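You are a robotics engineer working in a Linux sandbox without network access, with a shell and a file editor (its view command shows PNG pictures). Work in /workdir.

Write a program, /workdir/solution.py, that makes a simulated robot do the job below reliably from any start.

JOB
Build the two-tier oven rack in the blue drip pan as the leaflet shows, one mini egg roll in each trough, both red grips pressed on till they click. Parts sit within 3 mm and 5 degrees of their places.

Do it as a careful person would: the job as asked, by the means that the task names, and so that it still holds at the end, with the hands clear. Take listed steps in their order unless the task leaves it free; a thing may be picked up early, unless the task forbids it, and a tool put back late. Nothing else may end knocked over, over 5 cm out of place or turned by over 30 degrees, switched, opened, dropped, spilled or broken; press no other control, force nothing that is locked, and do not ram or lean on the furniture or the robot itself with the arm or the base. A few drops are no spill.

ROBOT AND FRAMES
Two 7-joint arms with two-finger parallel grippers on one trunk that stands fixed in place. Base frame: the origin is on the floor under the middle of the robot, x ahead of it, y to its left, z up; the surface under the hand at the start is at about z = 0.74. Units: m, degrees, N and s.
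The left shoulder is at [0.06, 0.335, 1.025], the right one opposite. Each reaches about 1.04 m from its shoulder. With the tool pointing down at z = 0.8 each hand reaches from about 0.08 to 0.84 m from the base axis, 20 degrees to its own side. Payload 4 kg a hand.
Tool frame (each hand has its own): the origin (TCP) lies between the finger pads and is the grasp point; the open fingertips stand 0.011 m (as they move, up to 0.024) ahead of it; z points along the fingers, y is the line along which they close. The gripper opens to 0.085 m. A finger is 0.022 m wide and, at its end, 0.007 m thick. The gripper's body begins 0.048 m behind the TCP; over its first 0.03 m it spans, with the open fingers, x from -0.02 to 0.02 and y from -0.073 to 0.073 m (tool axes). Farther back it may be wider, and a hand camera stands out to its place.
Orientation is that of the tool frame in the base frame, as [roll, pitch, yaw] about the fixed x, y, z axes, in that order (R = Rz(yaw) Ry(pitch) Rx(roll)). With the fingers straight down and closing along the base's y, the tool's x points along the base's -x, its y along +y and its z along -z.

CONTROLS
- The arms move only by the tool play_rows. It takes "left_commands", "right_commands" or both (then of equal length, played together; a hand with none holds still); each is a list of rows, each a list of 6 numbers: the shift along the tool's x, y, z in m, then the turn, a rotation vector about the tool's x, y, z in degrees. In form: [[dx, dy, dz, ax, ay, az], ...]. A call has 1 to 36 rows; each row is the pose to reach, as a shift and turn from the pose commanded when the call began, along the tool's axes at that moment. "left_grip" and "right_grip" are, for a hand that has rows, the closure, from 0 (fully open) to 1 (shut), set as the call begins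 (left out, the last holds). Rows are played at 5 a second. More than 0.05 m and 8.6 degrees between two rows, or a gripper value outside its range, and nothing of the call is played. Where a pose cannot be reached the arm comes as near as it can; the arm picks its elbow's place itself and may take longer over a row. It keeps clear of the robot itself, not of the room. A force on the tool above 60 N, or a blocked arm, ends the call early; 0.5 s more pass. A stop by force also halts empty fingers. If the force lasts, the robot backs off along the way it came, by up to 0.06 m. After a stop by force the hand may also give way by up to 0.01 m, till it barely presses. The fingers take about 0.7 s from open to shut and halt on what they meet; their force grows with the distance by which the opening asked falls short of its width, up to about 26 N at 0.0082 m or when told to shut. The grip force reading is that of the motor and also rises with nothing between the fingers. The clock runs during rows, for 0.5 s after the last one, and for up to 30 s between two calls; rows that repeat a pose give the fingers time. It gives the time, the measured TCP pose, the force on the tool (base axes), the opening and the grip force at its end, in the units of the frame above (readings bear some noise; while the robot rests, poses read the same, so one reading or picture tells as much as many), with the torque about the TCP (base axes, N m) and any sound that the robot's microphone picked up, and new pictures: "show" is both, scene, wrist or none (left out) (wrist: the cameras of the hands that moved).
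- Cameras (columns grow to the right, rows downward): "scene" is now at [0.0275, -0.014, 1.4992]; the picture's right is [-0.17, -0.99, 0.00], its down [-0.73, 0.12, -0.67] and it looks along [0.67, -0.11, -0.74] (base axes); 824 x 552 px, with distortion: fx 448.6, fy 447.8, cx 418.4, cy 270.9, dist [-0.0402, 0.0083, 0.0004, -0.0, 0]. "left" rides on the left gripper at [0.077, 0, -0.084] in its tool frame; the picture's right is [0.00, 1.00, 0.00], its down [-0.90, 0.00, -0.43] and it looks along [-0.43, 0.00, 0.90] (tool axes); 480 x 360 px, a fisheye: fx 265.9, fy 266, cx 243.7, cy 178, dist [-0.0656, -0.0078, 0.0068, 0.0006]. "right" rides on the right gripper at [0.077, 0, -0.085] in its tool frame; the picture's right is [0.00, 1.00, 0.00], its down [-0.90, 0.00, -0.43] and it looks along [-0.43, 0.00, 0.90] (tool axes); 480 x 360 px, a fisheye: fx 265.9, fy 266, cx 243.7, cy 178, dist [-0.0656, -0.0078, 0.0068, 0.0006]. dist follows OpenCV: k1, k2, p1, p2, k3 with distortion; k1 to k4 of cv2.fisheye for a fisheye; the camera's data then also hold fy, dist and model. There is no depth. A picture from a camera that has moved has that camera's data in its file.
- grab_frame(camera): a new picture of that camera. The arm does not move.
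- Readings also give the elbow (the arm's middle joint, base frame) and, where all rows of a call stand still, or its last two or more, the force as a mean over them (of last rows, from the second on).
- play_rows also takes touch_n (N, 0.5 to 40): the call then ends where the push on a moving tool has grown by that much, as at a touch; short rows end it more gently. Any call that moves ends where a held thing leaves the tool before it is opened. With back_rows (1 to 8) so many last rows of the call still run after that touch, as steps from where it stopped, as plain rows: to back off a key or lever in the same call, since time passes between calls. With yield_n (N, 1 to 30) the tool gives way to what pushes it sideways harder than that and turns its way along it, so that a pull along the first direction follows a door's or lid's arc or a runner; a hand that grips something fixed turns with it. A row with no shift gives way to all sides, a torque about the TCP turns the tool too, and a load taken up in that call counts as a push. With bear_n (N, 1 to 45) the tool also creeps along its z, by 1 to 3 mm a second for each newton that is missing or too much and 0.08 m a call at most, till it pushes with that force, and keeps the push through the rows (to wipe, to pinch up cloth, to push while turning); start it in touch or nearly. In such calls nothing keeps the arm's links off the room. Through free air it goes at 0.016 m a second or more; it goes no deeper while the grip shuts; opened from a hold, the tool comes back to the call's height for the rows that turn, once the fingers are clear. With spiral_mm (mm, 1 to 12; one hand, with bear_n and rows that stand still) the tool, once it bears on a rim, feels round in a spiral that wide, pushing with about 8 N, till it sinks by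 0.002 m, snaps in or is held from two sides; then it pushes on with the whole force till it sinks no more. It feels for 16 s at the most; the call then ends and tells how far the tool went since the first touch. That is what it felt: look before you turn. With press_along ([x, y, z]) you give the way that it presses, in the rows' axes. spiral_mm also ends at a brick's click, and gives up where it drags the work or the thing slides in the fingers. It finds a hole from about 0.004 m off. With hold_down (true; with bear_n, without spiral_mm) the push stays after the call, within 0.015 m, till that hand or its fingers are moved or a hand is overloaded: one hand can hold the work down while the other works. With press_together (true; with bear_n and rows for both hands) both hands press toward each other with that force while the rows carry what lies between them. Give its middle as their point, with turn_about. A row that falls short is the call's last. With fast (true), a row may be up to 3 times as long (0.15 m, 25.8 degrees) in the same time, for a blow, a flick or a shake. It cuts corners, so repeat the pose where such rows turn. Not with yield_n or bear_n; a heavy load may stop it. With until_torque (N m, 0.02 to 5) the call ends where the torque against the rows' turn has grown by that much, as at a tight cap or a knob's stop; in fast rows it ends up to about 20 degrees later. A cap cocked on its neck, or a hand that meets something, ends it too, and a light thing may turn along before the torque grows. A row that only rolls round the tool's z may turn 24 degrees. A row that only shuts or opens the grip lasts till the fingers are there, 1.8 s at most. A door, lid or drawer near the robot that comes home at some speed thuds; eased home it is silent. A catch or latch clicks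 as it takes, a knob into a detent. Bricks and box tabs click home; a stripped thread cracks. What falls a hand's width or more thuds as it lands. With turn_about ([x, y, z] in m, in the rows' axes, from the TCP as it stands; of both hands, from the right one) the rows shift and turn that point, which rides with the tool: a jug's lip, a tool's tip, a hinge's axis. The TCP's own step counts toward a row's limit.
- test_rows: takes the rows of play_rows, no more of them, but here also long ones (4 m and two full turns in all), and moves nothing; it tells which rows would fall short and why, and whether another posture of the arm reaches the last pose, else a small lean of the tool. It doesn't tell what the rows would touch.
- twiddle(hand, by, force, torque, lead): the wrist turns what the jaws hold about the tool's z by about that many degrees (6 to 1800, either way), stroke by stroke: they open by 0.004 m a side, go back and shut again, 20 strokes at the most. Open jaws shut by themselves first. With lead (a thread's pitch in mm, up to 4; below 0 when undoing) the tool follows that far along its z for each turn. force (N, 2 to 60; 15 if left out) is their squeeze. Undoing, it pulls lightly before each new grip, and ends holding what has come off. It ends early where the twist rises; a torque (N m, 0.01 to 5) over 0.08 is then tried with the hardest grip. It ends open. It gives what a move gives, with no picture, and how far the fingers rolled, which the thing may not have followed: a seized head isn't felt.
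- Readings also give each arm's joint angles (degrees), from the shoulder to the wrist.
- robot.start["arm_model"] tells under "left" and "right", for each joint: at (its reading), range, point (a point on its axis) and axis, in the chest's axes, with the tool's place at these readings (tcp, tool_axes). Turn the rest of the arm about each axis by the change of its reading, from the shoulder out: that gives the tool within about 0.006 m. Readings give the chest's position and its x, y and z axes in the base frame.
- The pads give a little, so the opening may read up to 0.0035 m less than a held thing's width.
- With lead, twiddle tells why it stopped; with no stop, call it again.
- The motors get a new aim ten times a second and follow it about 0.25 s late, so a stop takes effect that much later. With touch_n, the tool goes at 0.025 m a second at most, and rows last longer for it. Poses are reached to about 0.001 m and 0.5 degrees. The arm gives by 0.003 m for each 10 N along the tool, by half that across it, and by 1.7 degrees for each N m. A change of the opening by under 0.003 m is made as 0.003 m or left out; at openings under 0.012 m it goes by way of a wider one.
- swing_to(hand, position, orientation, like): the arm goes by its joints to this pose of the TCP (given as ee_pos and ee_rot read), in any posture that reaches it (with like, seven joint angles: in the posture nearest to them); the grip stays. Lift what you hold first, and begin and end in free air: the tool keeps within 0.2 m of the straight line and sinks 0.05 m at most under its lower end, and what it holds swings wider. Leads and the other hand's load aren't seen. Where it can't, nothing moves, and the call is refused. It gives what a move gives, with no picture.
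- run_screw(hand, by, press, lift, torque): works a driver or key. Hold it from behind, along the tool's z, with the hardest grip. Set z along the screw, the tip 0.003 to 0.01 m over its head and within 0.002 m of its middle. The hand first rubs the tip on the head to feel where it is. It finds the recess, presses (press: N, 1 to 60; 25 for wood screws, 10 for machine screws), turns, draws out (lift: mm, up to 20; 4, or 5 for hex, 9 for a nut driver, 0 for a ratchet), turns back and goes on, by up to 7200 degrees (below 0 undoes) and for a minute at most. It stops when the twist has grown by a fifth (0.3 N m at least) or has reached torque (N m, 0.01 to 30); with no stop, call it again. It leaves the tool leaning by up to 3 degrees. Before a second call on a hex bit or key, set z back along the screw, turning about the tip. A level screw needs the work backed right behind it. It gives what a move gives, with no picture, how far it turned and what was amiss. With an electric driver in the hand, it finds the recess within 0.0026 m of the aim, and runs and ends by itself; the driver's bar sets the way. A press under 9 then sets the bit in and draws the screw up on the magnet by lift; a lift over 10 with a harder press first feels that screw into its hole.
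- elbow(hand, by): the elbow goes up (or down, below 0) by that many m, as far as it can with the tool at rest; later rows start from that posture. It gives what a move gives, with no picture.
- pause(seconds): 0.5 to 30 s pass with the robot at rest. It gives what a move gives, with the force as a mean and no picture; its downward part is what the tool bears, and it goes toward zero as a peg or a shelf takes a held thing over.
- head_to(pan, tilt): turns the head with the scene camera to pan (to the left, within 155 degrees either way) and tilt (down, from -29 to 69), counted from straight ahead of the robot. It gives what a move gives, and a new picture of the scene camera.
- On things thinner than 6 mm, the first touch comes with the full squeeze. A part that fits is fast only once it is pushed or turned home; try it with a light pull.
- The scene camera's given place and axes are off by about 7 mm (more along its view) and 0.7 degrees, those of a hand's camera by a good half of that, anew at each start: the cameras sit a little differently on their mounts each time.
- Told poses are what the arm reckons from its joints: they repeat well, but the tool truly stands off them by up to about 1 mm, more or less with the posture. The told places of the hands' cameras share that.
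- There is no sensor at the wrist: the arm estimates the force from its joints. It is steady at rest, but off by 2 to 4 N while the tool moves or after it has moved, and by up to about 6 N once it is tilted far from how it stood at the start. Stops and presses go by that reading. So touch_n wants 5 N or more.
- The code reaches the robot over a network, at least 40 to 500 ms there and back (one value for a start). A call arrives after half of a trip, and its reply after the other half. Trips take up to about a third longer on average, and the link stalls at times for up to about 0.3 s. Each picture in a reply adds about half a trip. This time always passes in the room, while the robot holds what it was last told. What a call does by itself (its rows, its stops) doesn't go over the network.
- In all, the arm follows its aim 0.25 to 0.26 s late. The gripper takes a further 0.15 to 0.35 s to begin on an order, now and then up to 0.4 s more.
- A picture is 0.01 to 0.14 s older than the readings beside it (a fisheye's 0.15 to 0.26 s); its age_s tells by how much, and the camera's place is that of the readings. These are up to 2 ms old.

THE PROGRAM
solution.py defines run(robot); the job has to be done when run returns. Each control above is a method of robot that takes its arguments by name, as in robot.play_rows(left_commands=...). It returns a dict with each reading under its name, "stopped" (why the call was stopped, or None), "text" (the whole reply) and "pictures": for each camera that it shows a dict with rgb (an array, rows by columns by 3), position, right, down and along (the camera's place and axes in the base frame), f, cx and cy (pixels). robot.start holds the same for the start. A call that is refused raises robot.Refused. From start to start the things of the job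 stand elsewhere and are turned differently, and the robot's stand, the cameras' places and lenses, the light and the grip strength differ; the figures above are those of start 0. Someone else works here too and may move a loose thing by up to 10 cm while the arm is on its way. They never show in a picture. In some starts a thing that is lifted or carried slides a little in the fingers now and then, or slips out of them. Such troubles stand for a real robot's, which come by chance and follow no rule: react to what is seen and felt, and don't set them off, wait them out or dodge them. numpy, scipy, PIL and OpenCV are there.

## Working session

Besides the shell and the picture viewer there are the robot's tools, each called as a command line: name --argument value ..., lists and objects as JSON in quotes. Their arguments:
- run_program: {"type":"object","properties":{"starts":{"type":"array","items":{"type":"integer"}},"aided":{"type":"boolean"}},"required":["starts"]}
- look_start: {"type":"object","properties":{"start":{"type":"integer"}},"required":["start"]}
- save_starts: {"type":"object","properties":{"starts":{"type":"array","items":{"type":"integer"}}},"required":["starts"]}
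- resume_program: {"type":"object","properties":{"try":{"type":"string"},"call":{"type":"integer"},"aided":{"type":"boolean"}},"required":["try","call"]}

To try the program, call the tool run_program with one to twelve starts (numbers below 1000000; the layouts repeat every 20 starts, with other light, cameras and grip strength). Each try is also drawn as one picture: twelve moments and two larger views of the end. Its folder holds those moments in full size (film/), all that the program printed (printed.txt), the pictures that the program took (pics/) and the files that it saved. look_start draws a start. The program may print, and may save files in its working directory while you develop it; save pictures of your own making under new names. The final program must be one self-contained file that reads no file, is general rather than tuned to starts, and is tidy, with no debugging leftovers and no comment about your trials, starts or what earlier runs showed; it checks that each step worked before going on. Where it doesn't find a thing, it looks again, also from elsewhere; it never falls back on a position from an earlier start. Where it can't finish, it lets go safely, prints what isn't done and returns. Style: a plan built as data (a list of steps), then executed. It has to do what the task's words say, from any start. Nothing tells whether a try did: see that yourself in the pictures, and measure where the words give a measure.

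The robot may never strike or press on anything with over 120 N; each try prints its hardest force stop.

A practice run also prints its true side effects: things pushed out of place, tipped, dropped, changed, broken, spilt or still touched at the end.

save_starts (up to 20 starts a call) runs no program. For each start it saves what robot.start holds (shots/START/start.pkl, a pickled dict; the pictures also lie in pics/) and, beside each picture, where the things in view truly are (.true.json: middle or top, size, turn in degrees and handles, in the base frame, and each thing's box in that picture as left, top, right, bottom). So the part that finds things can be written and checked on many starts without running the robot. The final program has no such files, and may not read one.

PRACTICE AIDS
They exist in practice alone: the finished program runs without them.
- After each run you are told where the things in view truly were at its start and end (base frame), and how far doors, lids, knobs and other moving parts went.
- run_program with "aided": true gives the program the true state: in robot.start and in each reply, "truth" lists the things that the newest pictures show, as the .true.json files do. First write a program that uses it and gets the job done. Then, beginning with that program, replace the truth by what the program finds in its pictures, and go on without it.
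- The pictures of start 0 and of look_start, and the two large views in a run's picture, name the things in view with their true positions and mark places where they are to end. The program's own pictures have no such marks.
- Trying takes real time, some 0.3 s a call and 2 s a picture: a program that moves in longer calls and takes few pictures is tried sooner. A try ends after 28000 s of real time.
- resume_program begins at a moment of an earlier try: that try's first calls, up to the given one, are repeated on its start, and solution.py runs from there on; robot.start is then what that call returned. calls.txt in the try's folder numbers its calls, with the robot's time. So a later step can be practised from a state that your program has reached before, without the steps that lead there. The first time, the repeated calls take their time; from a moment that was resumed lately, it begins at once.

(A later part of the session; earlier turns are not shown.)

View /workdir/tmp/m1.png

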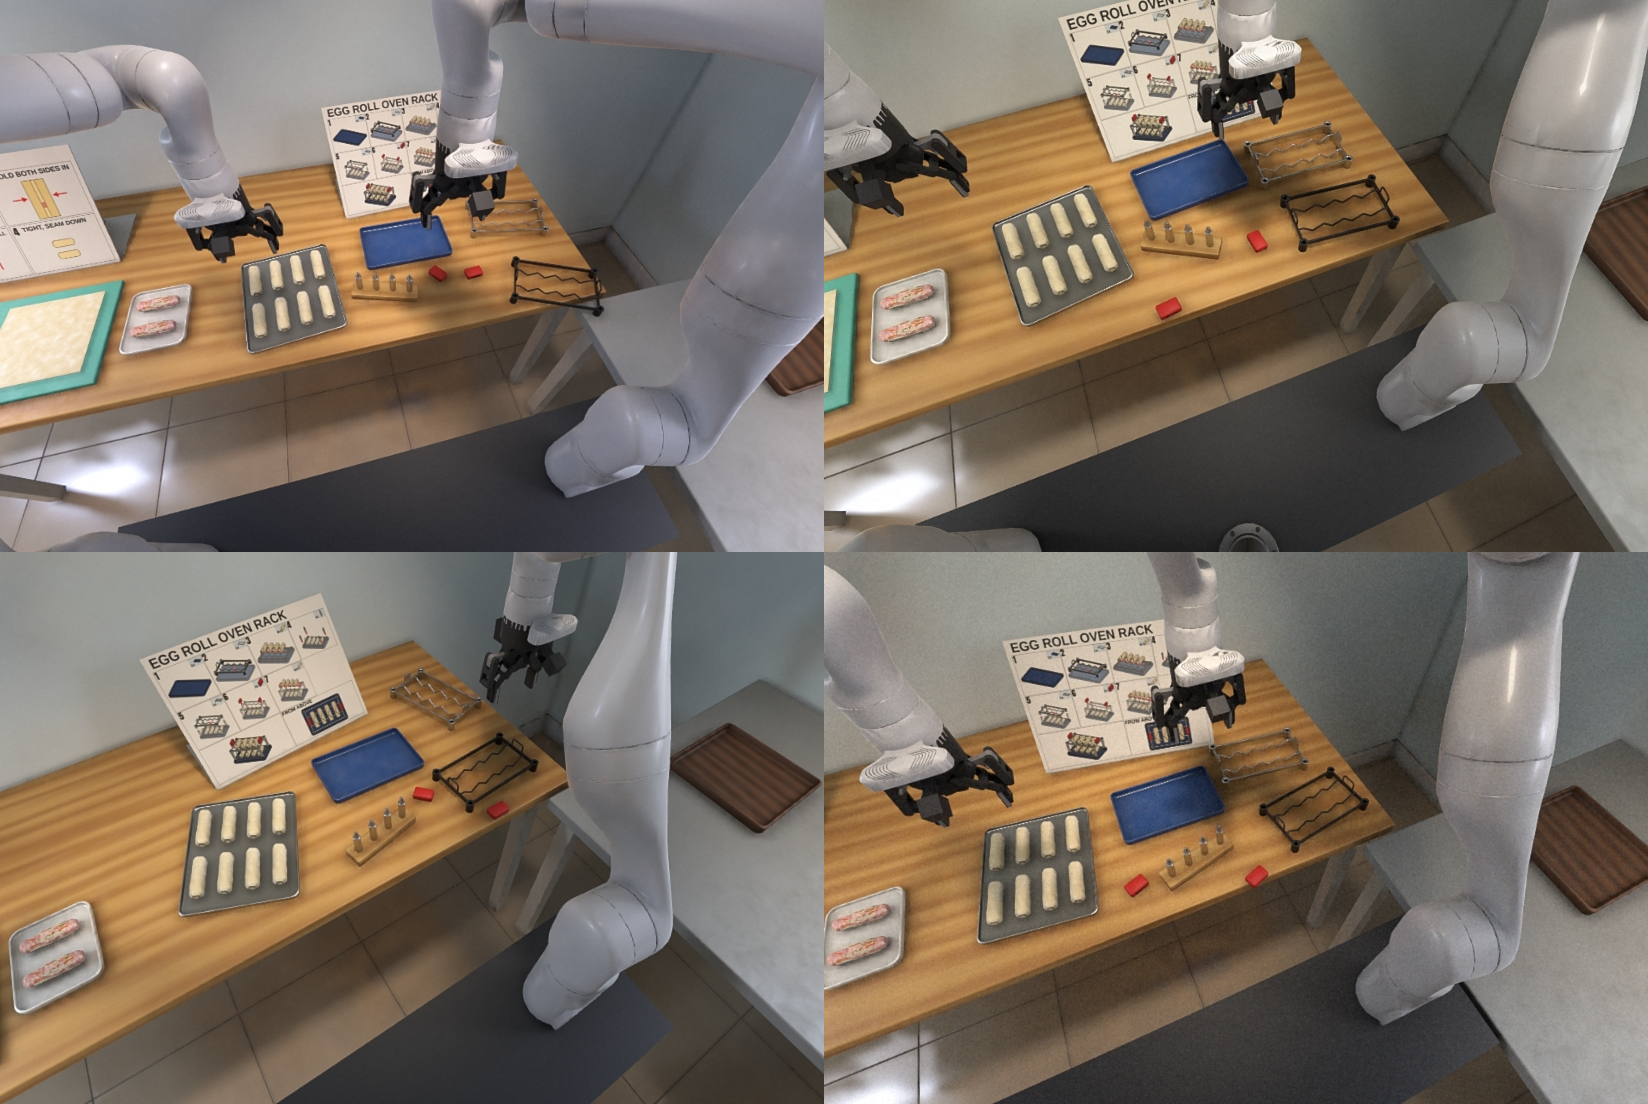

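View /workdir/tmp/m2.png

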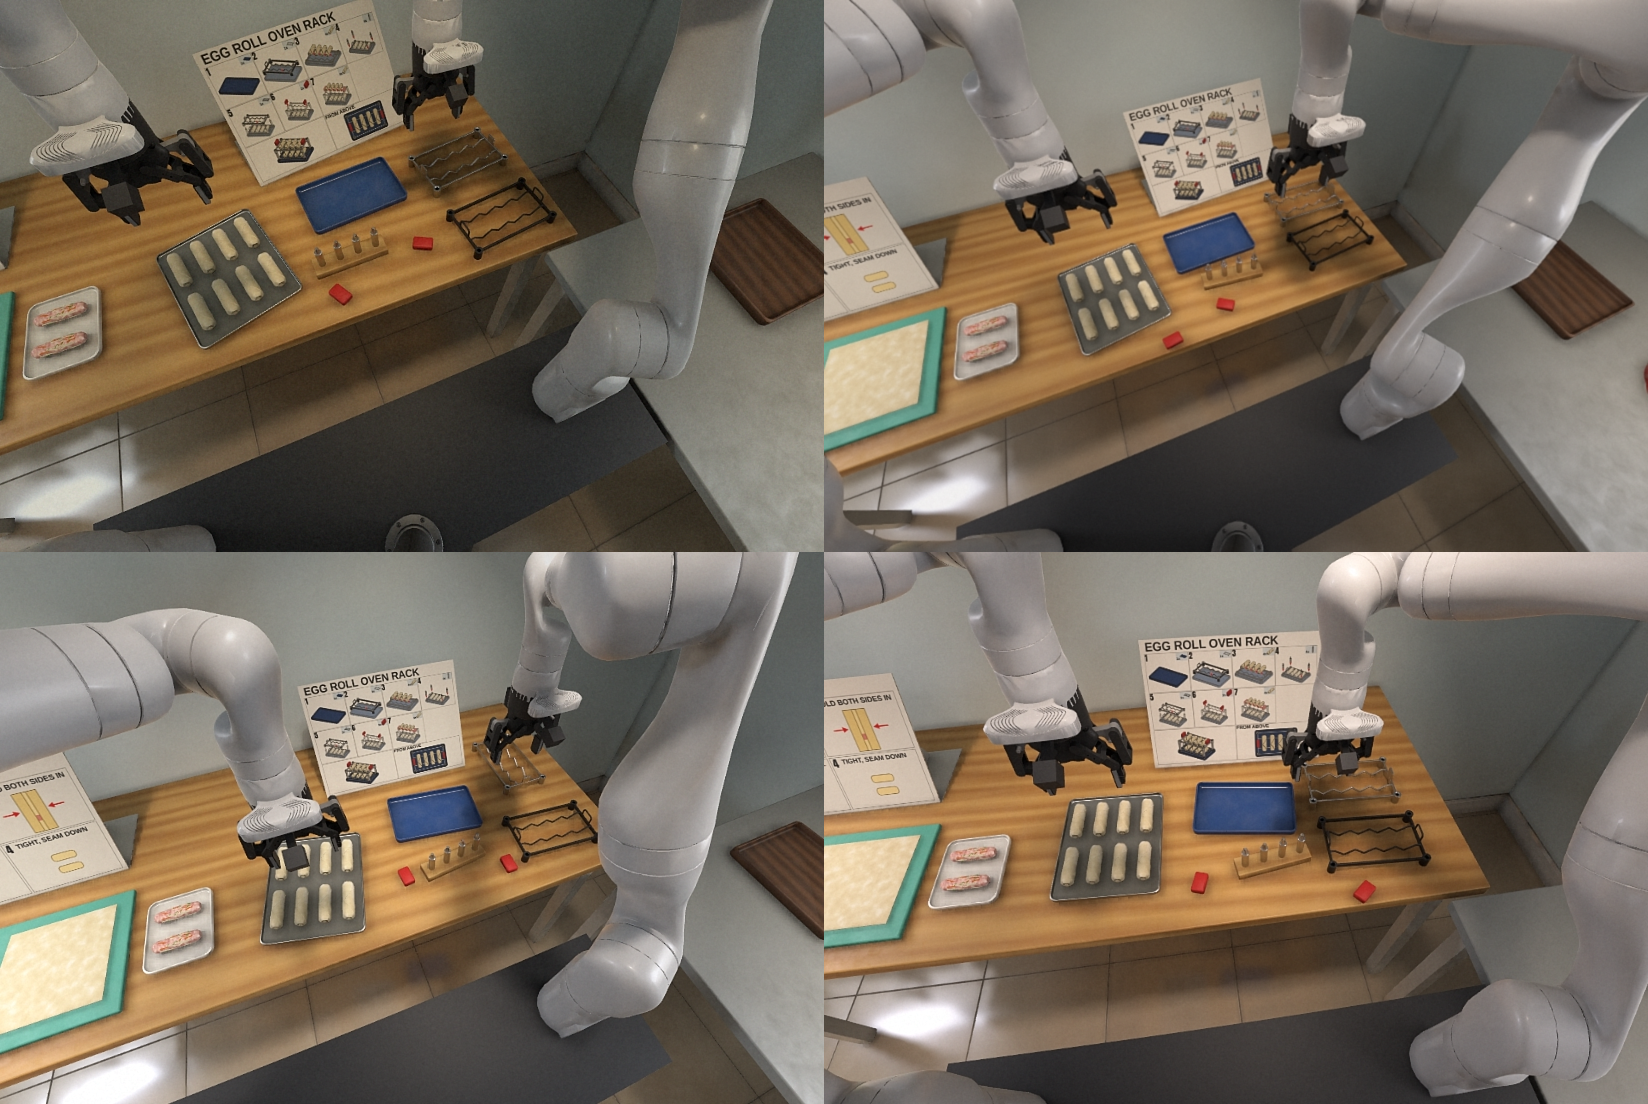

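```bash
cd /workdir; cat > solution.py <<'E'
import numpy as np, cv2, os, pickle, sys
from scipy.spatial.transform import Rotation as Rot

def T_of(r, hand):
    T=np.eye(4); T[:3,:3]=Rot.from_euler('xyz',r[hand+'_ee_rot'],degrees=True).as_matrix(); T[:3,3]=r[hand+'_ee_pos']; return T
def mk(p,R):
    T=np.eye(4); T[:3,:3]=R; T[:3,3]=p; return T
def down(yaw, lean=0):
    # yaw: heading of the camera's view (tool -x); lean: fingers tilt toward that heading
    return Rot.from_euler('z',yaw,degrees=True).as_matrix()@Rot.from_euler('y',-lean,degrees=True).as_matrix()@np.diag([-1.,1,-1])
CAM=np.array([0.077,0,-0.085]); AL=np.array([-0.4326,0,0.9016])
def view(target,dist,yaw,lean):
    R=down(yaw,lean); return mk(np.array(target)-R@(CAM+AL*dist),R)
class B:
    def __init__(s,robot): s.r=robot; s.last=robot.start; s.n=0
    def move(s,hand,T,step=0.04,**kw):
        T0=T_of(s.last,hand); D=np.linalg.inv(T0)@T
        rv=Rot.from_matrix(D[:3,:3]).as_rotvec(degrees=True); d=D[:3,3]
        n=int(max(1,np.ceil(np.linalg.norm(d)/step),np.ceil(np.linalg.norm(rv)/8)))
        rows=[list(d*(i+1)/n)+list(rv*(i+1)/n) for i in range(n)]
        rows.append(rows[-1])
        s.last=s.r.play_rows(**{hand+'_commands':rows},**kw)
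        E=np.linalg.inv(T)@T_of(s.last,hand)
        print('move',n,'err',(E[:3,3]*1000).round(1),Rot.from_matrix(E[:3,:3]).as_rotvec(degrees=True).round(2),s.last['stopped'],s.last[hand+'_joint angles'])
        return s.last
    def pic(s,cam,name):
        r=s.r.grab_frame(camera=cam); s.last.update({k:v for k,v in r.items()})
        pickle.dump(r,open(f'x_{name}.pkl','wb')); return r
def run(robot):
    print(os.getcwd(), os.listdir('.'), __file__ if '__file__' in globals() else None, [a for a in dir(robot) if not a.startswith('_')])
    b=B(robot); h='right'
    print(robot.start.get('truth'))
    def go(t,d,yaw,lean,name,up=True):
        T=view(t,d,yaw,lean)
        print(name,T[:3,3].round(3))
        b.move(h,T); r=b.pic(h,name); return r
    r=go([0.80,-0.15,0.86],0.27,0,30,'leaf0'); print(r['text']); print(r.keys())
    print(b.last['text'])
    go([0.457,-0.426,0.76],0.25,0,-25,'black0')
    go([0.457,-0.426,0.76],0.20,0,20,'black1')
    go([0.653,-0.443,0.76],0.25,0,-25,'silver0')
    go([0.653,-0.443,0.76],0.20,0,20,'silver1')
    go([0.469,-0.152,0.78],0.25,0,0,'legs0')
    go([0.469,-0.152,0.78],0.19,0,30,'legs1')
    go([0.39,-0.178,0.748],0.25,0,0,'grip0')
E
```

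```text
(no output)
```

run_program --starts '[0]' --aided true

```text
start 0: the program ran to its end; ended at 24 s after 16 calls; force stops 0; side effects: none; picture: runs/002_start0/film.png
truly, at the start (base frame, m): blue drip pan middle [0.626, -0.146, 0.749], turned -76.0 degrees; black lower rack middle [0.457, -0.426, 0.763], turned -94.0 degrees; silver upper rack middle [0.653, -0.443, 0.762], turned -95.0 degrees; rack leg middle [0.479, -0.093, 0.783], turned -99.0 degrees; rack leg middle [0.473, -0.132, 0.783], turned -99.0 degrees; rack leg middle [0.466, -0.172, 0.783], turned -99.0 degrees; rack leg middle [0.459, -0.211, 0.783], turned -99.0 degrees; mini egg roll middle [0.518, 0.224, 0.757], turned 7.0 degrees; mini egg roll middle [0.524, 0.172, 0.757], turned 7.0 degrees; mini egg roll middle [0.53, 0.121, 0.757], turned 7.0 degrees; mini egg roll middle [0.536, 0.069, 0.757], turned 7.0 degrees; mini egg roll middle [0.637, 0.238, 0.757], turned 7.0 degrees; mini egg roll middle [0.643, 0.186, 0.757], turned 7.0 degrees; mini egg roll middle [0.649, 0.134, 0.757], turned 7.0 degrees; mini egg roll middle [0.655, 0.083, 0.757], turned 7.0 degrees; red grip middle [0.39, -0.178, 0.748], turned 45.0 degrees
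truly, at the end (base frame, m): blue drip pan middle [0.626, -0.146, 0.749], turned -76.0 degrees; black lower rack middle [0.457, -0.426, 0.763], turned -94.0 degrees; silver upper rack middle [0.653, -0.443, 0.762], turned -95.0 degrees; rack leg middle [0.479, -0.093, 0.783], turned -99.0 degrees; rack leg middle [0.473, -0.132, 0.783], turned -99.0 degrees; rack leg middle [0.466, -0.172, 0.783], turned -99.0 degrees; rack leg middle [0.459, -0.211, 0.783], turned -99.0 degrees; mini egg roll middle [0.518, 0.224, 0.757], turned 7.0 degrees; mini egg roll middle [0.524, 0.172, 0.757], turned 7.0 degrees; mini egg roll middle [0.53, 0.121, 0.757], turned 7.0 degrees; mini egg roll middle [0.536, 0.069, 0.757], turned 7.0 degrees; mini egg roll middle [0.637, 0.238, 0.757], turned 7.0 degrees; mini egg roll middle [0.643, 0.186, 0.757], turned 7.0 degrees; mini egg roll middle [0.649, 0.134, 0.757], turned 7.0 degrees; mini egg roll middle [0.655, 0.083, 0.757], turned 7.0 degrees; red grip middle [0.39, -0.178, 0.748], turned 45.0 degrees
'rack leg', 'centre': [0.459, -0.211, 0.783], 'size': [0.015, 0.015, 0.074], 'yaw': -99.0, 'tilt': 0, 'foot_top_z': [0.746, 0.82]}, {'name': 'mini egg roll', 'centre': [0.518, 0.224, 0.757], 'size': [0.088, 0.026, 0.026], 'yaw': 7.0, 'tilt': 0, 'foot_top_z': [0.744, 0.77]}, {'name': 'mini egg roll', 'centre': [0.524, 0.172, 0.757], 'size': [0.088, 0.026, 0.026], 'yaw': 7.0, 'tilt': 0, 'foot_top_z': [0.744, 0.77]}, {'name': 'mini egg roll', 'centre': [0.53, 0.121, 0.757], 'size': [0.088, 0.026, 0.026], 'yaw': 7.0, 'tilt': 0, 'foot_top_z': [0.744, 0.77]}, {'name': 'mini egg roll', 'centre': [0.536, 0.069, 0.757], 'size': [0.088, 0.026, 0.026], 'yaw': 7.0, 'tilt': 0, 'foot_top_z': [0.744, 0.77]}, {'name': 'mini egg roll', 'centre': [0.637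, 0.238, 0.757], 'size': [0.088, 0.026, 0.026], 'yaw': 7.0, 'tilt': 0, 'foot_top_z': [0.744, 0.77]}, {'name': 'mini egg roll', 'centre': [0.643, 0.186, 0.757], 'size': [0.088, 0.026, 0.026], 'yaw': 7.0, 'tilt': 0, 'foot_top_z': [0.744, 0.77]}, {'name': 'mini egg roll', 'centre': [0.649, 0.134, 0.757], 'size': [0.088, 0.026, 0.026], 'yaw': 7.0, 'tilt': 0, 'foot_top_z': [0.744, 0.77]}, {'name': 'mini egg roll', 'centre': [0.655, 0.083, 0.757], 'size': [0.088, 0.026, 0.026], 'yaw': 7.0, 'tilt': 0, 'foot_top_z': [0.744, 0.77]}, {'name': 'red grip', 'centre': [0.39, -0.178, 0.748], 'size': [0.016, 0.044, 0.028], 'yaw': 45.0, 'tilt': 90, 'foot_top_z': [0.74, 0.756]}]
leaf0 [ 0.686 -0.15   0.977]
move 7 err [ 0.3  0.1 -0.3] [-0.  -0.1  0. ] None [-11.4, 46.4, -62.2, 82.7, 69.1, 59.8, 115.7]
taken
dict_keys(['stopped', 'text', 'taken', 'truth', 'pictures'])
taken
black0 [ 0.488 -0.426  0.9  ]
move 9 err [ 0.7 -0.1  0.3] [ 0.04  0.1  -0.09] None [-37.8, 59.9, -64.8, 73.2, 42.8, 100.9, 155.6]
black1 [ 0.415 -0.426  0.846]
move 6 err [-0.6  0.2 -0.3] [-0.  0.  0.] None [-69.8, 39.3, -69.8, 134.8, 81.0, 32.7, 119.5]
silver0 [ 0.684 -0.443  0.9  ]
move 7 err [27.6  1.4 21. ] [ 0.1  -6.    0.01] None [-18.3, 75.1, -73.7, 23.4, 67.8, 116.4, 175.3]
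silver1 [ 0.611 -0.443  0.846]
move 5 err [ 0.6  0.8 -1.1] [-0.06 -0.    0.38] None [-54.5, 67.7, -82.4, 99.8, 83.5, 64.8, 133.3]
legs0 [ 0.438 -0.152  0.92 ]
move 9 err [ 0.6 -0.4 -0.2] [ 0.1  0.1 -0. ] None [-20.0, 53.8, -86.1, 101.4, 54.8, 80.4, 103.0]
legs1 [ 0.421 -0.152  0.852]
move 4 err [ 0.3 -0.4  0.4] [-0. -0.  0.] None [-4.9, 41.3, -65.3, 135.3, 95.6, 57.8, 51.0]
grip0 [ 0.359 -0.178  0.888]
move 4 err [-0.9 -0.4  0.4] [-0.2  0.  -0.4] None [-25.2, 48.3, -85.5, 118.7, 53.3, 68.0, 95.9]
```

```bash
cd /workdir; ls -R runs/002_start0 | head -80; head -c 900 runs/002_start0/printed.txt; cat runs/002_start0/calls.txt | head -5; ls
```

```text
runs/002_start0:
calls.txt
film
film.png
pics
printed.txt
solution.py
x_black0.pkl
x_black1.pkl
x_grip0.pkl
x_leaf0.pkl
x_legs0.pkl
x_legs1.pkl
x_silver0.pkl
x_silver1.pkl

runs/002_start0/film:
00_0s.png
01_0s.png
02_6s.png
03_6s.png
04_13s.png
05_13s.png
06_18s.png
07_18s.png
08_24s.png
09_24s.png
10_24s.png
11_24s.png

runs/002_start0/pics:
000_left.json
000_left.png
000_right.json
000_right.png
000_scene.json
000_scene.png
002_right.json
002_right.png
005_right.json
005_right.png
007_right.json
007_right.png
010_right.json
010_right.png
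012_right.json
012_right.png
015_right.json
015_right.png
017_right.json
017_right.png
019_right.json
019_right.png
/workdir/runs/002_start0 ['.link', 'solution.py', 'printed.txt', 'pics'] solution.py ['Refused', 'start']
[{'name': 'blue drip pan', 'centre': [0.626, -0.146, 0.749], 'size': [0.232, 0.148, 0.018], 'yaw': -76.0, 'tilt': 0, 'foot_top_z': [0.74, 0.758]}, {'name': 'black lower rack', 'centre': [0.457, -0.426, 0.763], 'size': [0.218, 0.134, 0.047], 'yaw': -94.0, 'tilt': 0, 'foot_top_z': [0.74, 0.787]}, {'name': 'silver upper rack', 'centre': [0.653, -0.443, 0.762], 'size': [0.218, 0.134, 0.044], 'yaw': -95.0, 'tilt': 0, 'foot_top_z': [0.74, 0.784]}, {'name': 'rack leg', 'centre': [0.479, -0.093, 0.783], 'size': [0.015, 0.015, 0.074], 'yaw': -99.0, 'tilt': 0, 'foot_top_z': [0.746, 0.82]}, {'name': 'rack leg', 'centre': [0.473, -0.132, 0.783], 'size': [0.015, 0.015, 0.074], 'yaw': -99.0, 'tilt': 0, 'foot_top_z': [0.746, 0.82]}, {'name': 'rack leg', 'centre': [0.466, -0.172, 0.783], 'size': [0.1 2.3 s play_rows
2 2.6 s grab_frame
3 5.5 s play_rows
4 5.8 s grab_frame
5 8.3 s play_rows
pics
runs
shots
solution.py
start0
tmp
```

View /workdir/runs/002_start0/film.png

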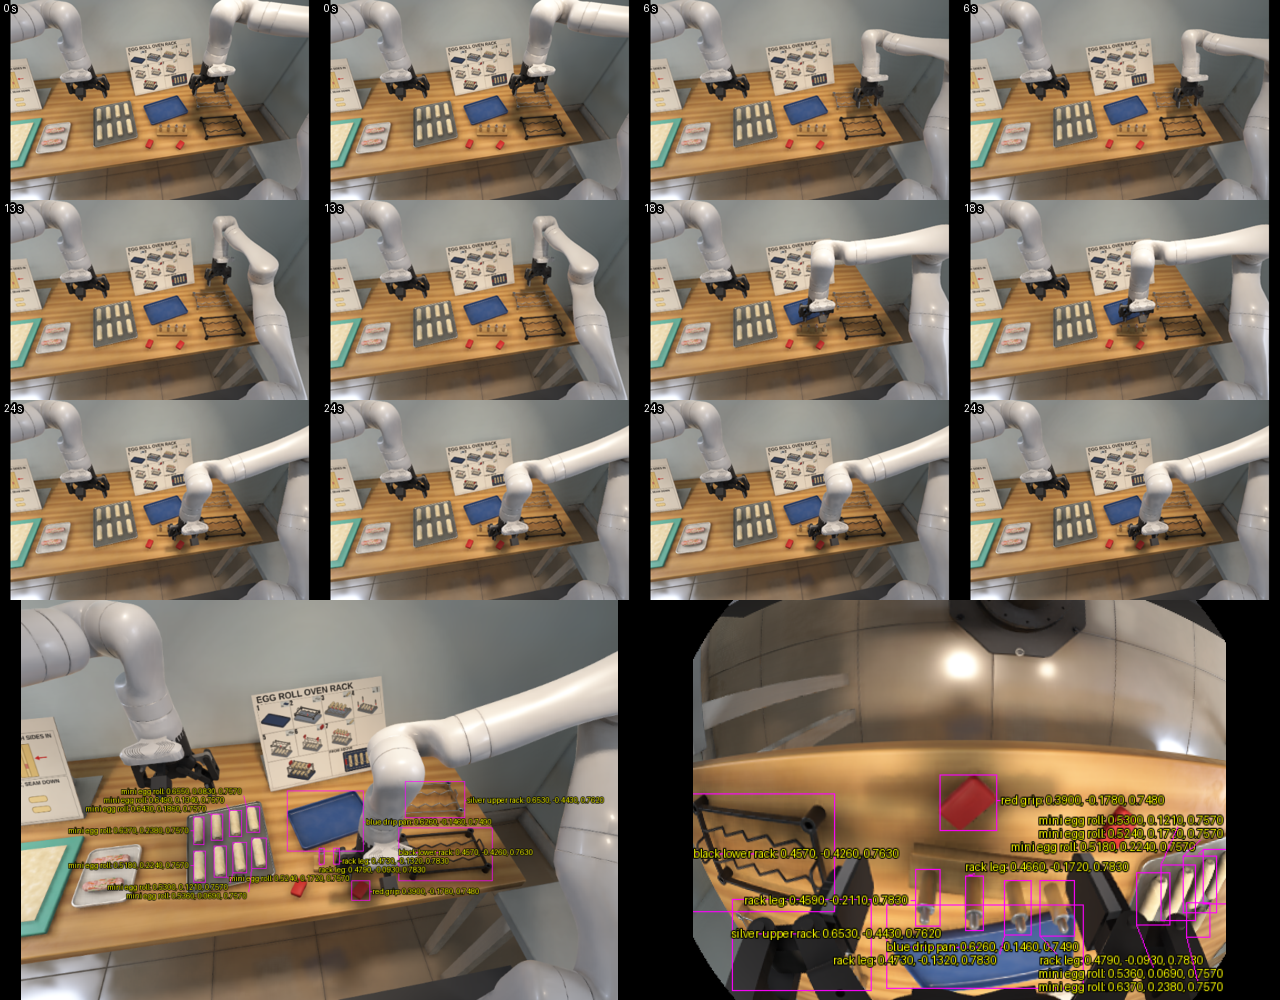

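```bash
cd /workdir; cat > tmp/mont.py <<'E'
import cv2,sys,numpy as np,pickle
# mont.py out scale cols files...
out,sc,cols=sys.argv[1],float(sys.argv[2]),int(sys.argv[3]); ims=[]
for f in sys.argv[4:]:
    if f.endswith('.pkl'):
        r=pickle.load(open(f,'rb')); im=list(r['pictures'].values())[0]['rgb'][:,:,::-1].copy()
    else: im=cv2.imread(f)
    if im.shape[:2]!=(360,480) and ims and ims[0].shape[:2]!=(int(im.shape[0]*sc),int(im.shape[1]*sc)): im=cv2.resize(im,(ims[0].shape[1],ims[0].shape[0]))
    else: im=cv2.resize(im,None,fx=sc,fy=sc,interpolation=cv2.INTER_CUBIC)
    cv2.putText(im,f.split('/')[-1],(5,15),0,0.5,(0,255,255),1); ims.append(im)
while len(ims)%cols: ims.append(ims[0]*0)
cv2.imwrite(out,np.vstack([np.hstack(ims[i:i+cols]) for i in range(0,len(ims),cols)]))
E
R=runs/002_start0; python3 tmp/mont.py tmp/a.png 1.8 2 $R/x_black0.pkl $R/x_black1.pkl $R/x_silver0.pkl $R/x_silver1.pkl; python3 tmp/mont.py tmp/b.png 1.8 2 $R/x_leaf0.pkl $R/x_legs0.pkl $R/x_legs1.pkl $R/x_grip0.pkl
```

```text
(no output)
```

View /workdir/tmp/a.png

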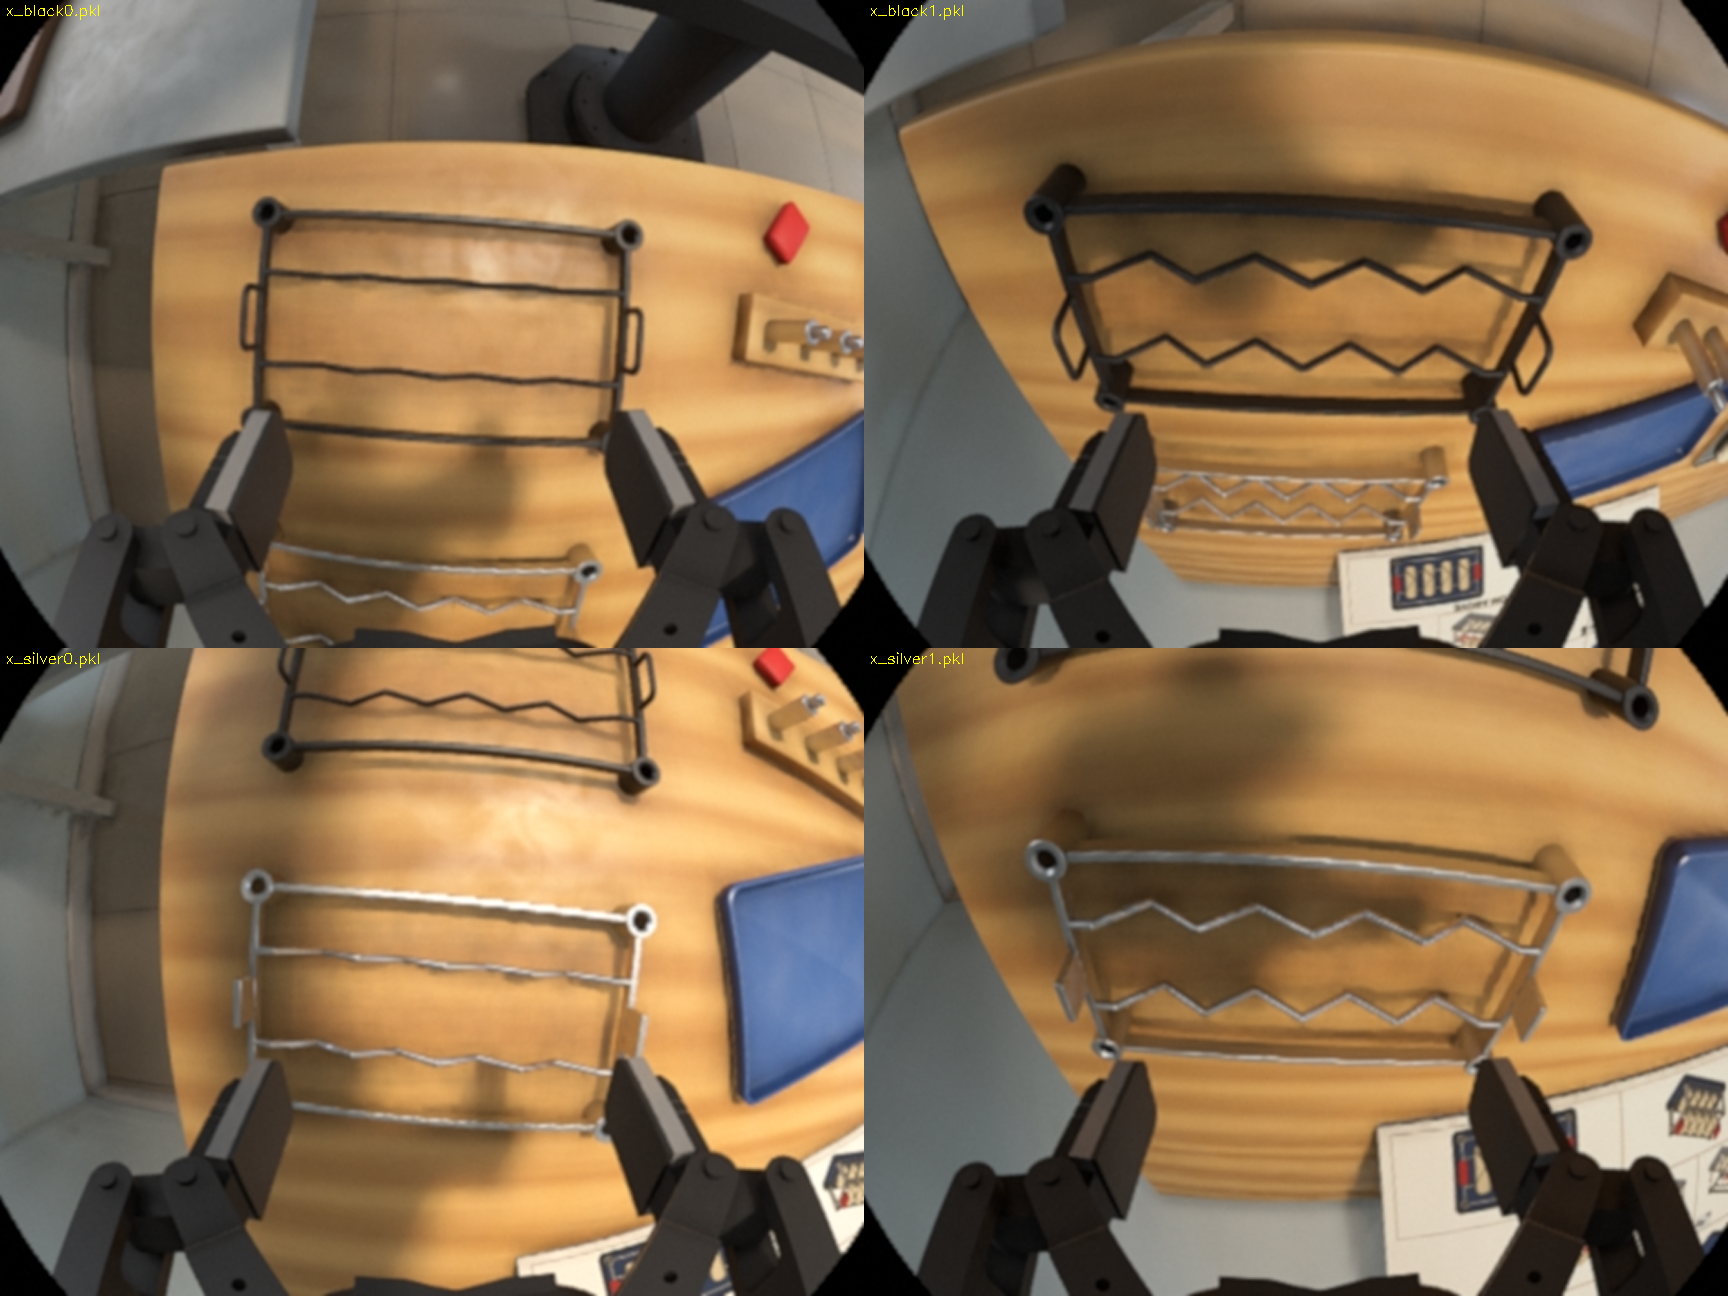

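View /workdir/tmp/b.png

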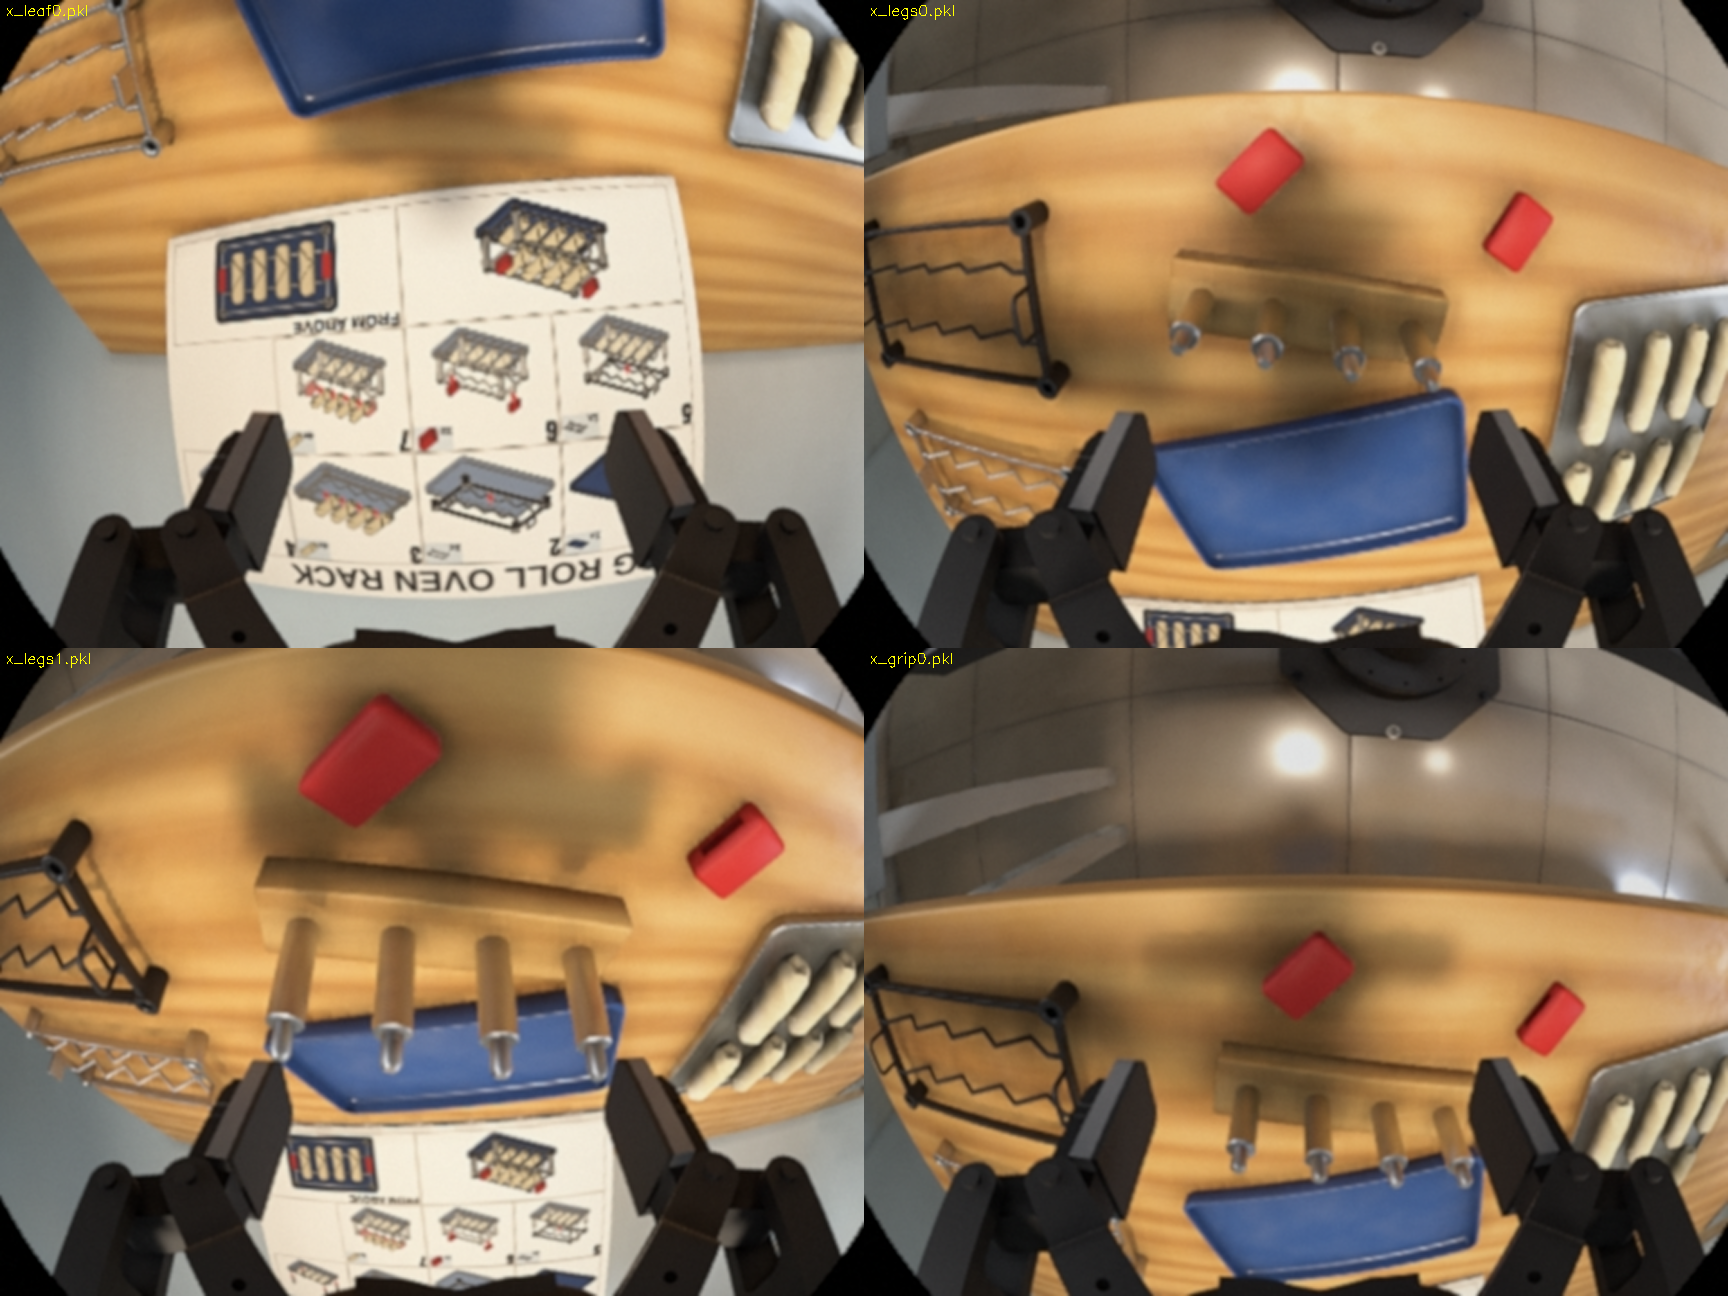

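```bash
cd /workdir; cat > xlib.py <<'E'
import numpy as np, cv2, os, pickle, sys
from scipy.spatial.transform import Rotation as Rot
np.set_printoptions(suppress=True,linewidth=200)
def T_of(r, hand):
    T=np.eye(4); T[:3,:3]=Rot.from_euler('xyz',r[hand+'_ee_rot'],degrees=True).as_matrix(); T[:3,3]=r[hand+'_ee_pos']; return T
def mk(p,R):
    T=np.eye(4); T[:3,:3]=R; T[:3,3]=p; return T
def down(yaw, lean=0):
    return Rot.from_euler('z',yaw,degrees=True).as_matrix()@Rot.from_euler('y',-lean,degrees=True).as_matrix()@np.diag([-1.,1,-1])
CAM=np.array([0.077,0,-0.085]); AL=np.array([-0.4326,0,0.9016])
def view(target,dist,yaw,lean,off=0):
    a=np.radians(25.63-off); al=np.array([-np.sin(a),0,np.cos(a)])
    R=down(yaw,lean); return mk(np.array(target)-R@(CAM+al*dist),R)
class B:
    def __init__(s,robot): s.r=robot; s.last=dict(robot.start); s.n=0
    def T(s,h): return T_of(s.last,h)
    def rows(s,hand,T,step=0.04):
        T0=T_of(s.last,hand); D=np.linalg.inv(T0)@T
        rv=Rot.from_matrix(D[:3,:3]).as_rotvec(degrees=True); d=D[:3,3]
        n=int(min(35,max(1,np.ceil(np.linalg.norm(d)/step),np.ceil(np.linalg.norm(rv)/8))))
        rows=[list(d*(i+1)/n)+list(rv*(i+1)/n) for i in range(n)]
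        return rows+[rows[-1]]
    def move(s,hand,T,step=0.04,quiet=False,**kw):
        rows=s.rows(hand,T,step)
        s.last=s.r.play_rows(**{hand+'_commands':rows},**kw)
        E=np.linalg.inv(T)@T_of(s.last,hand)
        if not quiet: s.say(hand,'move err %s %s'%((E[:3,3]*1000).round(1),Rot.from_matrix(E[:3,:3]).as_rotvec(degrees=True).round(2)))
        return s.last
    def say(s,h,t=''):
        l=s.last; print(t,l[h+'_ee_pos'],'F',l[h+'_ft_force'],'M',l[h+'_ft_torque'],'gap',l[h+'_finger_gap'],l[h+'_gripper_force'],l['stopped'],[x for x in l['text'].split('\n') if 'sound' in x or 'heard' in x])
    def grip(s,h,g,n=1):
        s.last=s.r.play_rows(**{h+'_commands':[[0]*6]*n,h+'_grip':g}); s.say(h,'grip %.3f'%g); return s.last
    def up(s,h,z):
        T=s.T(h); T[2,3]=z; return s.move(h,T)
    def pic(s,cam,name):
        r=s.r.grab_frame(camera=cam); r['state']={k:v for k,v in s.last.items() if k not in('pictures',)}
        pickle.dump(r,open(f'x_{name}.pkl','wb')); return r
E
cat > solution.py <<'E'
import sys; sys.path.insert(0,'/workdir')
from xlib import *
def run(robot):
    b=B(robot); h='right'
    def go(t,d,yaw,lean,name,off=0,via=None):
        T=view(t,d,yaw,lean,off)
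        print(name,T[:3,3].round(3))
        if via:
            b.up(h,via); U=T.copy(); U[2,3]=via; b.move(h,U,quiet=True)
        b.move(h,T); r=b.pic(h,name); return r
    go([0.80,-0.07,0.80],0.17,0,40,'leaf0',10)
    go([0.81,-0.22,0.80],0.17,0,40,'leaf1',10)
    go([0.84,-0.07,0.87],0.17,0,40,'leaf2',10)
    go([0.85,-0.22,0.87],0.17,0,40,'leaf3',10)
    go([0.39,-0.178,0.748],0.11,45,50,'grip0',25,via=0.93)
    go([0.40,-0.045,0.748],0.10,60,50,'grip1',25,via=0.93)
    go([0.40,-0.045,0.748],0.10,60,25,'grip2',25)
    go([0.469,-0.152,0.80],0.10,-9,45,'legs0',30,via=0.93)
    go([0.469,-0.152,0.80],0.14,-9,0,'legs1',25)
    go([0.45,-0.53,0.77],0.12,-90,45,'black0',25,via=0.93)
    go([0.40,-0.42,0.76],0.10,0,45,'black1',25,via=0.93)
    go([0.66,-0.342,0.775],0.11,-95,45,'silver0',25,via=0.95)
    go([0.60,-0.345,0.765],0.12,-5,0,'silver1',25,via=0.93)
    go([0.60,-0.345,0.765],0.12,-5,45,'silver2',25)
    go([0.40,-0.325,0.765],0.12,-5,0,'black2',25,via=0.93)
    go([0.57,-0.07,0.75],0.16,14,20,'pan0',25,via=0.93)
    b.up(h,0.95)
E
```

```text
(no output)
```

run_program --starts '[0]'

```text
start 0: the program ran to its end; ended at 79 s after 51 calls; force stops 0; side effects: none; picture: runs/003_start0/film.png
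truly, at the start (base frame, m): blue drip pan middle [0.626, -0.146, 0.749], turned -76.0 degrees; black lower rack middle [0.457, -0.426, 0.763], turned -94.0 degrees; silver upper rack middle [0.653, -0.443, 0.762], turned -95.0 degrees; rack leg middle [0.479, -0.093, 0.783], turned -99.0 degrees; rack leg middle [0.473, -0.132, 0.783], turned -99.0 degrees; rack leg middle [0.466, -0.172, 0.783], turned -99.0 degrees; rack leg middle [0.459, -0.211, 0.783], turned -99.0 degrees; mini egg roll middle [0.518, 0.224, 0.757], turned 7.0 degrees; mini egg roll middle [0.524, 0.172, 0.757], turned 7.0 degrees; mini egg roll middle [0.53, 0.121, 0.757], turned 7.0 degrees; mini egg roll middle [0.536, 0.069, 0.757], turned 7.0 degrees; mini egg roll middle [0.637, 0.238, 0.757], turned 7.0 degrees; mini egg roll middle [0.643, 0.186, 0.757], turned 7.0 degrees; mini egg roll middle [0.649, 0.134, 0.757], turned 7.0 degrees; mini egg roll middle [0.655, 0.083, 0.757], turned 7.0 degrees; red grip middle [0.39, -0.178, 0.748], turned 45.0 degrees
truly, at the end (base frame, m): blue drip pan middle [0.626, -0.146, 0.749], turned -76.0 degrees; black lower rack middle [0.457, -0.426, 0.763], turned -94.0 degrees; silver upper rack middle [0.653, -0.443, 0.762], turned -95.0 degrees; rack leg middle [0.479, -0.093, 0.783], turned -99.0 degrees; rack leg middle [0.473, -0.132, 0.783], turned -99.0 degrees; rack leg middle [0.466, -0.172, 0.783], turned -99.0 degrees; rack leg middle [0.459, -0.211, 0.783], turned -99.0 degrees; mini egg roll middle [0.518, 0.224, 0.757], turned 7.0 degrees; mini egg roll middle [0.524, 0.172, 0.757], turned 7.0 degrees; mini egg roll middle [0.53, 0.121, 0.757], turned 7.0 degrees; mini egg roll middle [0.536, 0.069, 0.757], turned 7.0 degrees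; mini egg roll middle [0.637, 0.238, 0.757], turned 7.0 degrees; mini egg roll middle [0.643, 0.186, 0.757], turned 7.0 degrees; mini egg roll middle [0.649, 0.134, 0.757], turned 7.0 degrees; mini egg roll middle [0.655, 0.083, 0.757], turned 7.0 degrees; red grip middle [0.39, -0.178, 0.748], turned 45.0 degrees
 0. 0.] [0.4314, 0.0091, 0.9296] F [0.4, -0.5, -1.1] M [0.27, 0.14, -0.05] gap 0.0852 0.2 None []
move err [ 0.1  0.2 -0.1] [ 0.34 -0.1   0.14] [0.5177, -0.1595, 0.8702] F [-1.7, -0.5, 1.0] M [0.15, -0.09, 0.22] gap 0.0852 0.2 None []
legs1 [ 0.544 -0.164  0.855]
move err [-0.1  0.4 -0.6] [-0.1  0.  -0.2] [0.5437, -0.1634, 0.8556] F [-0.1, -0.9, 1.4] M [0.18, 0.02, 0.13] gap 0.0852 0.1 None []
black0 [ 0.45  -0.559  0.848]
move err [ 0.  -0.4  0.2] [-0.  -0.1 -0. ] [0.5436, -0.1638, 0.9298] F [-2.7, -0.7, -1.1] M [0.18, -0.32, -0.04] gap 0.0852 0.1 None []
move err [ 0.4  0.6 -0.4] [ 0.1 -0.2  0. ] [0.4506, -0.5582, 0.8482] F [-0.6, -1.5, 1.8] M [0.34, -0.24, 0.15] gap 0.0852 0.1 None []
black1 [ 0.443 -0.42   0.824]
move err [-1.1 -0.6  0.6] [0.07 0.1  0.07] [0.45, -0.5594, 0.9304] F [-1.4, -0.8, -0.2] M [0.19, -0.42, 0.07] gap 0.0852 0.0 None []
move err [-76.9 -47.  -71.9] [21.46  0.04 21.79] [0.4466, -0.467, 0.9295] F [-2.9, 0.4, -1.1] M [0.02, -0.49, 0.39] gap 0.0852 0.1 None []
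silver0 [ 0.657 -0.378  0.846]
move err [ 0.2  0.2 -0.8] [ 0.1  0.  -0. ] [0.4461, -0.4665, 0.9504] F [-1.3, 0.5, -1.2] M [0.01, -0.29, 0.24] gap 0.0852 0.1 None []
move err [ 0.4 -0.2  0.6] [ 0.03 -0.2  -0.07] [0.6567, -0.3779, 0.8455] F [-1.8, -0.2, 0.8] M [0.19, -0.45, 0.36] gap 0.0852 0.2 None []
silver1 [ 0.675 -0.352  0.8  ]
move err [-1.2 -0.3 -0.7] [ 0.   0.1 -0. ] [0.6564, -0.3782, 0.9313] F [-1.1, 0.7, -1.0] M [-0.17, -0.34, 0.15] gap 0.0852 0.0 None []
move err [-0.8 -0.7 -0.1] [ 0.2 -0.2 -0.2] [0.6761, -0.3524, 0.8001] F [0.0, -1.7, 0.1] M [0.09, 0.01, 0.13] gap 0.0852 0.1 None []
silver2 [ 0.629 -0.348  0.843]
move err [-0.4  0.1 -0.4] [0.01 0.2  0.21] [0.6287, -0.3474, 0.8438] F [-0.9, -2.5, -2.8] M [0.4, -0.39, 0.37] gap 0.0852 0.0 None []
black2 [ 0.475 -0.332  0.8  ]
move err [ 0.3 -0.4  0.4] [ 0.03 -0.1  -0.07] [0.6287, -0.3478, 0.9295] F [0.3, -0.5, -2.2] M [0.25, -0.12, 0.22] gap 0.0852 0.1 None []
move err [-0.  -0.1  0.6] [-0.2 -0.1  0.1] [0.4754, -0.3317, 0.7994] F [-0.2, -0.9, 1.2] M [0.24, -0.07, 0.01] gap 0.0852 0.0 None []
pan0 [ 0.614 -0.059  0.846]
move err [ 0.1 -0.  -0.1] [-0.  -0.1 -0. ] [0.4753, -0.3317, 0.9301] F [-0.5, 0.1, -0.4] M [0.06, -0.12, -0.04] gap 0.0852 0.0 None []
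move err [ 0.  -0.5  0.2] [-0.03 -0.2  -0.09] [0.6139, -0.0596, 0.846] F [0.6, -1.1, 1.1] M [0.28, 0.16, 0.17] gap 0.0852 0.0 None []
move err [-0.2 -0.2 -0.2] [ 0.03 -0.    0.09] [0.6141, -0.0598, 0.9503] F [-1.3, -0.1, -0.2] M [0.22, -0.18, 0.04] gap 0.0852 0.0 None []
```

```bash
cd /workdir; R=runs/003_start0; python3 - <<'E'
import pickle,cv2,numpy as np
def L(n): return list(pickle.load(open(f'runs/003_start0/x_{n}.pkl','rb'))['pictures'].values())[0]['rgb'][::-1,::-1,::-1]
def M(names,out,sc=1.8):
    ims=[cv2.resize(L(n),None,fx=sc,fy=sc,interpolation=cv2.INTER_CUBIC) for n in names]
    cv2.imwrite(out,np.vstack([np.hstack(ims[:2]),np.hstack(ims[2:])]))
M(['leaf2','leaf3','leaf0','leaf1'],'tmp/a.png')
M(['grip0','grip1','legs0','legs1'],'tmp/b.png')
M(['silver0','silver1','silver2','black2'],'tmp/c.png')
E
```

```text
(no output)
```

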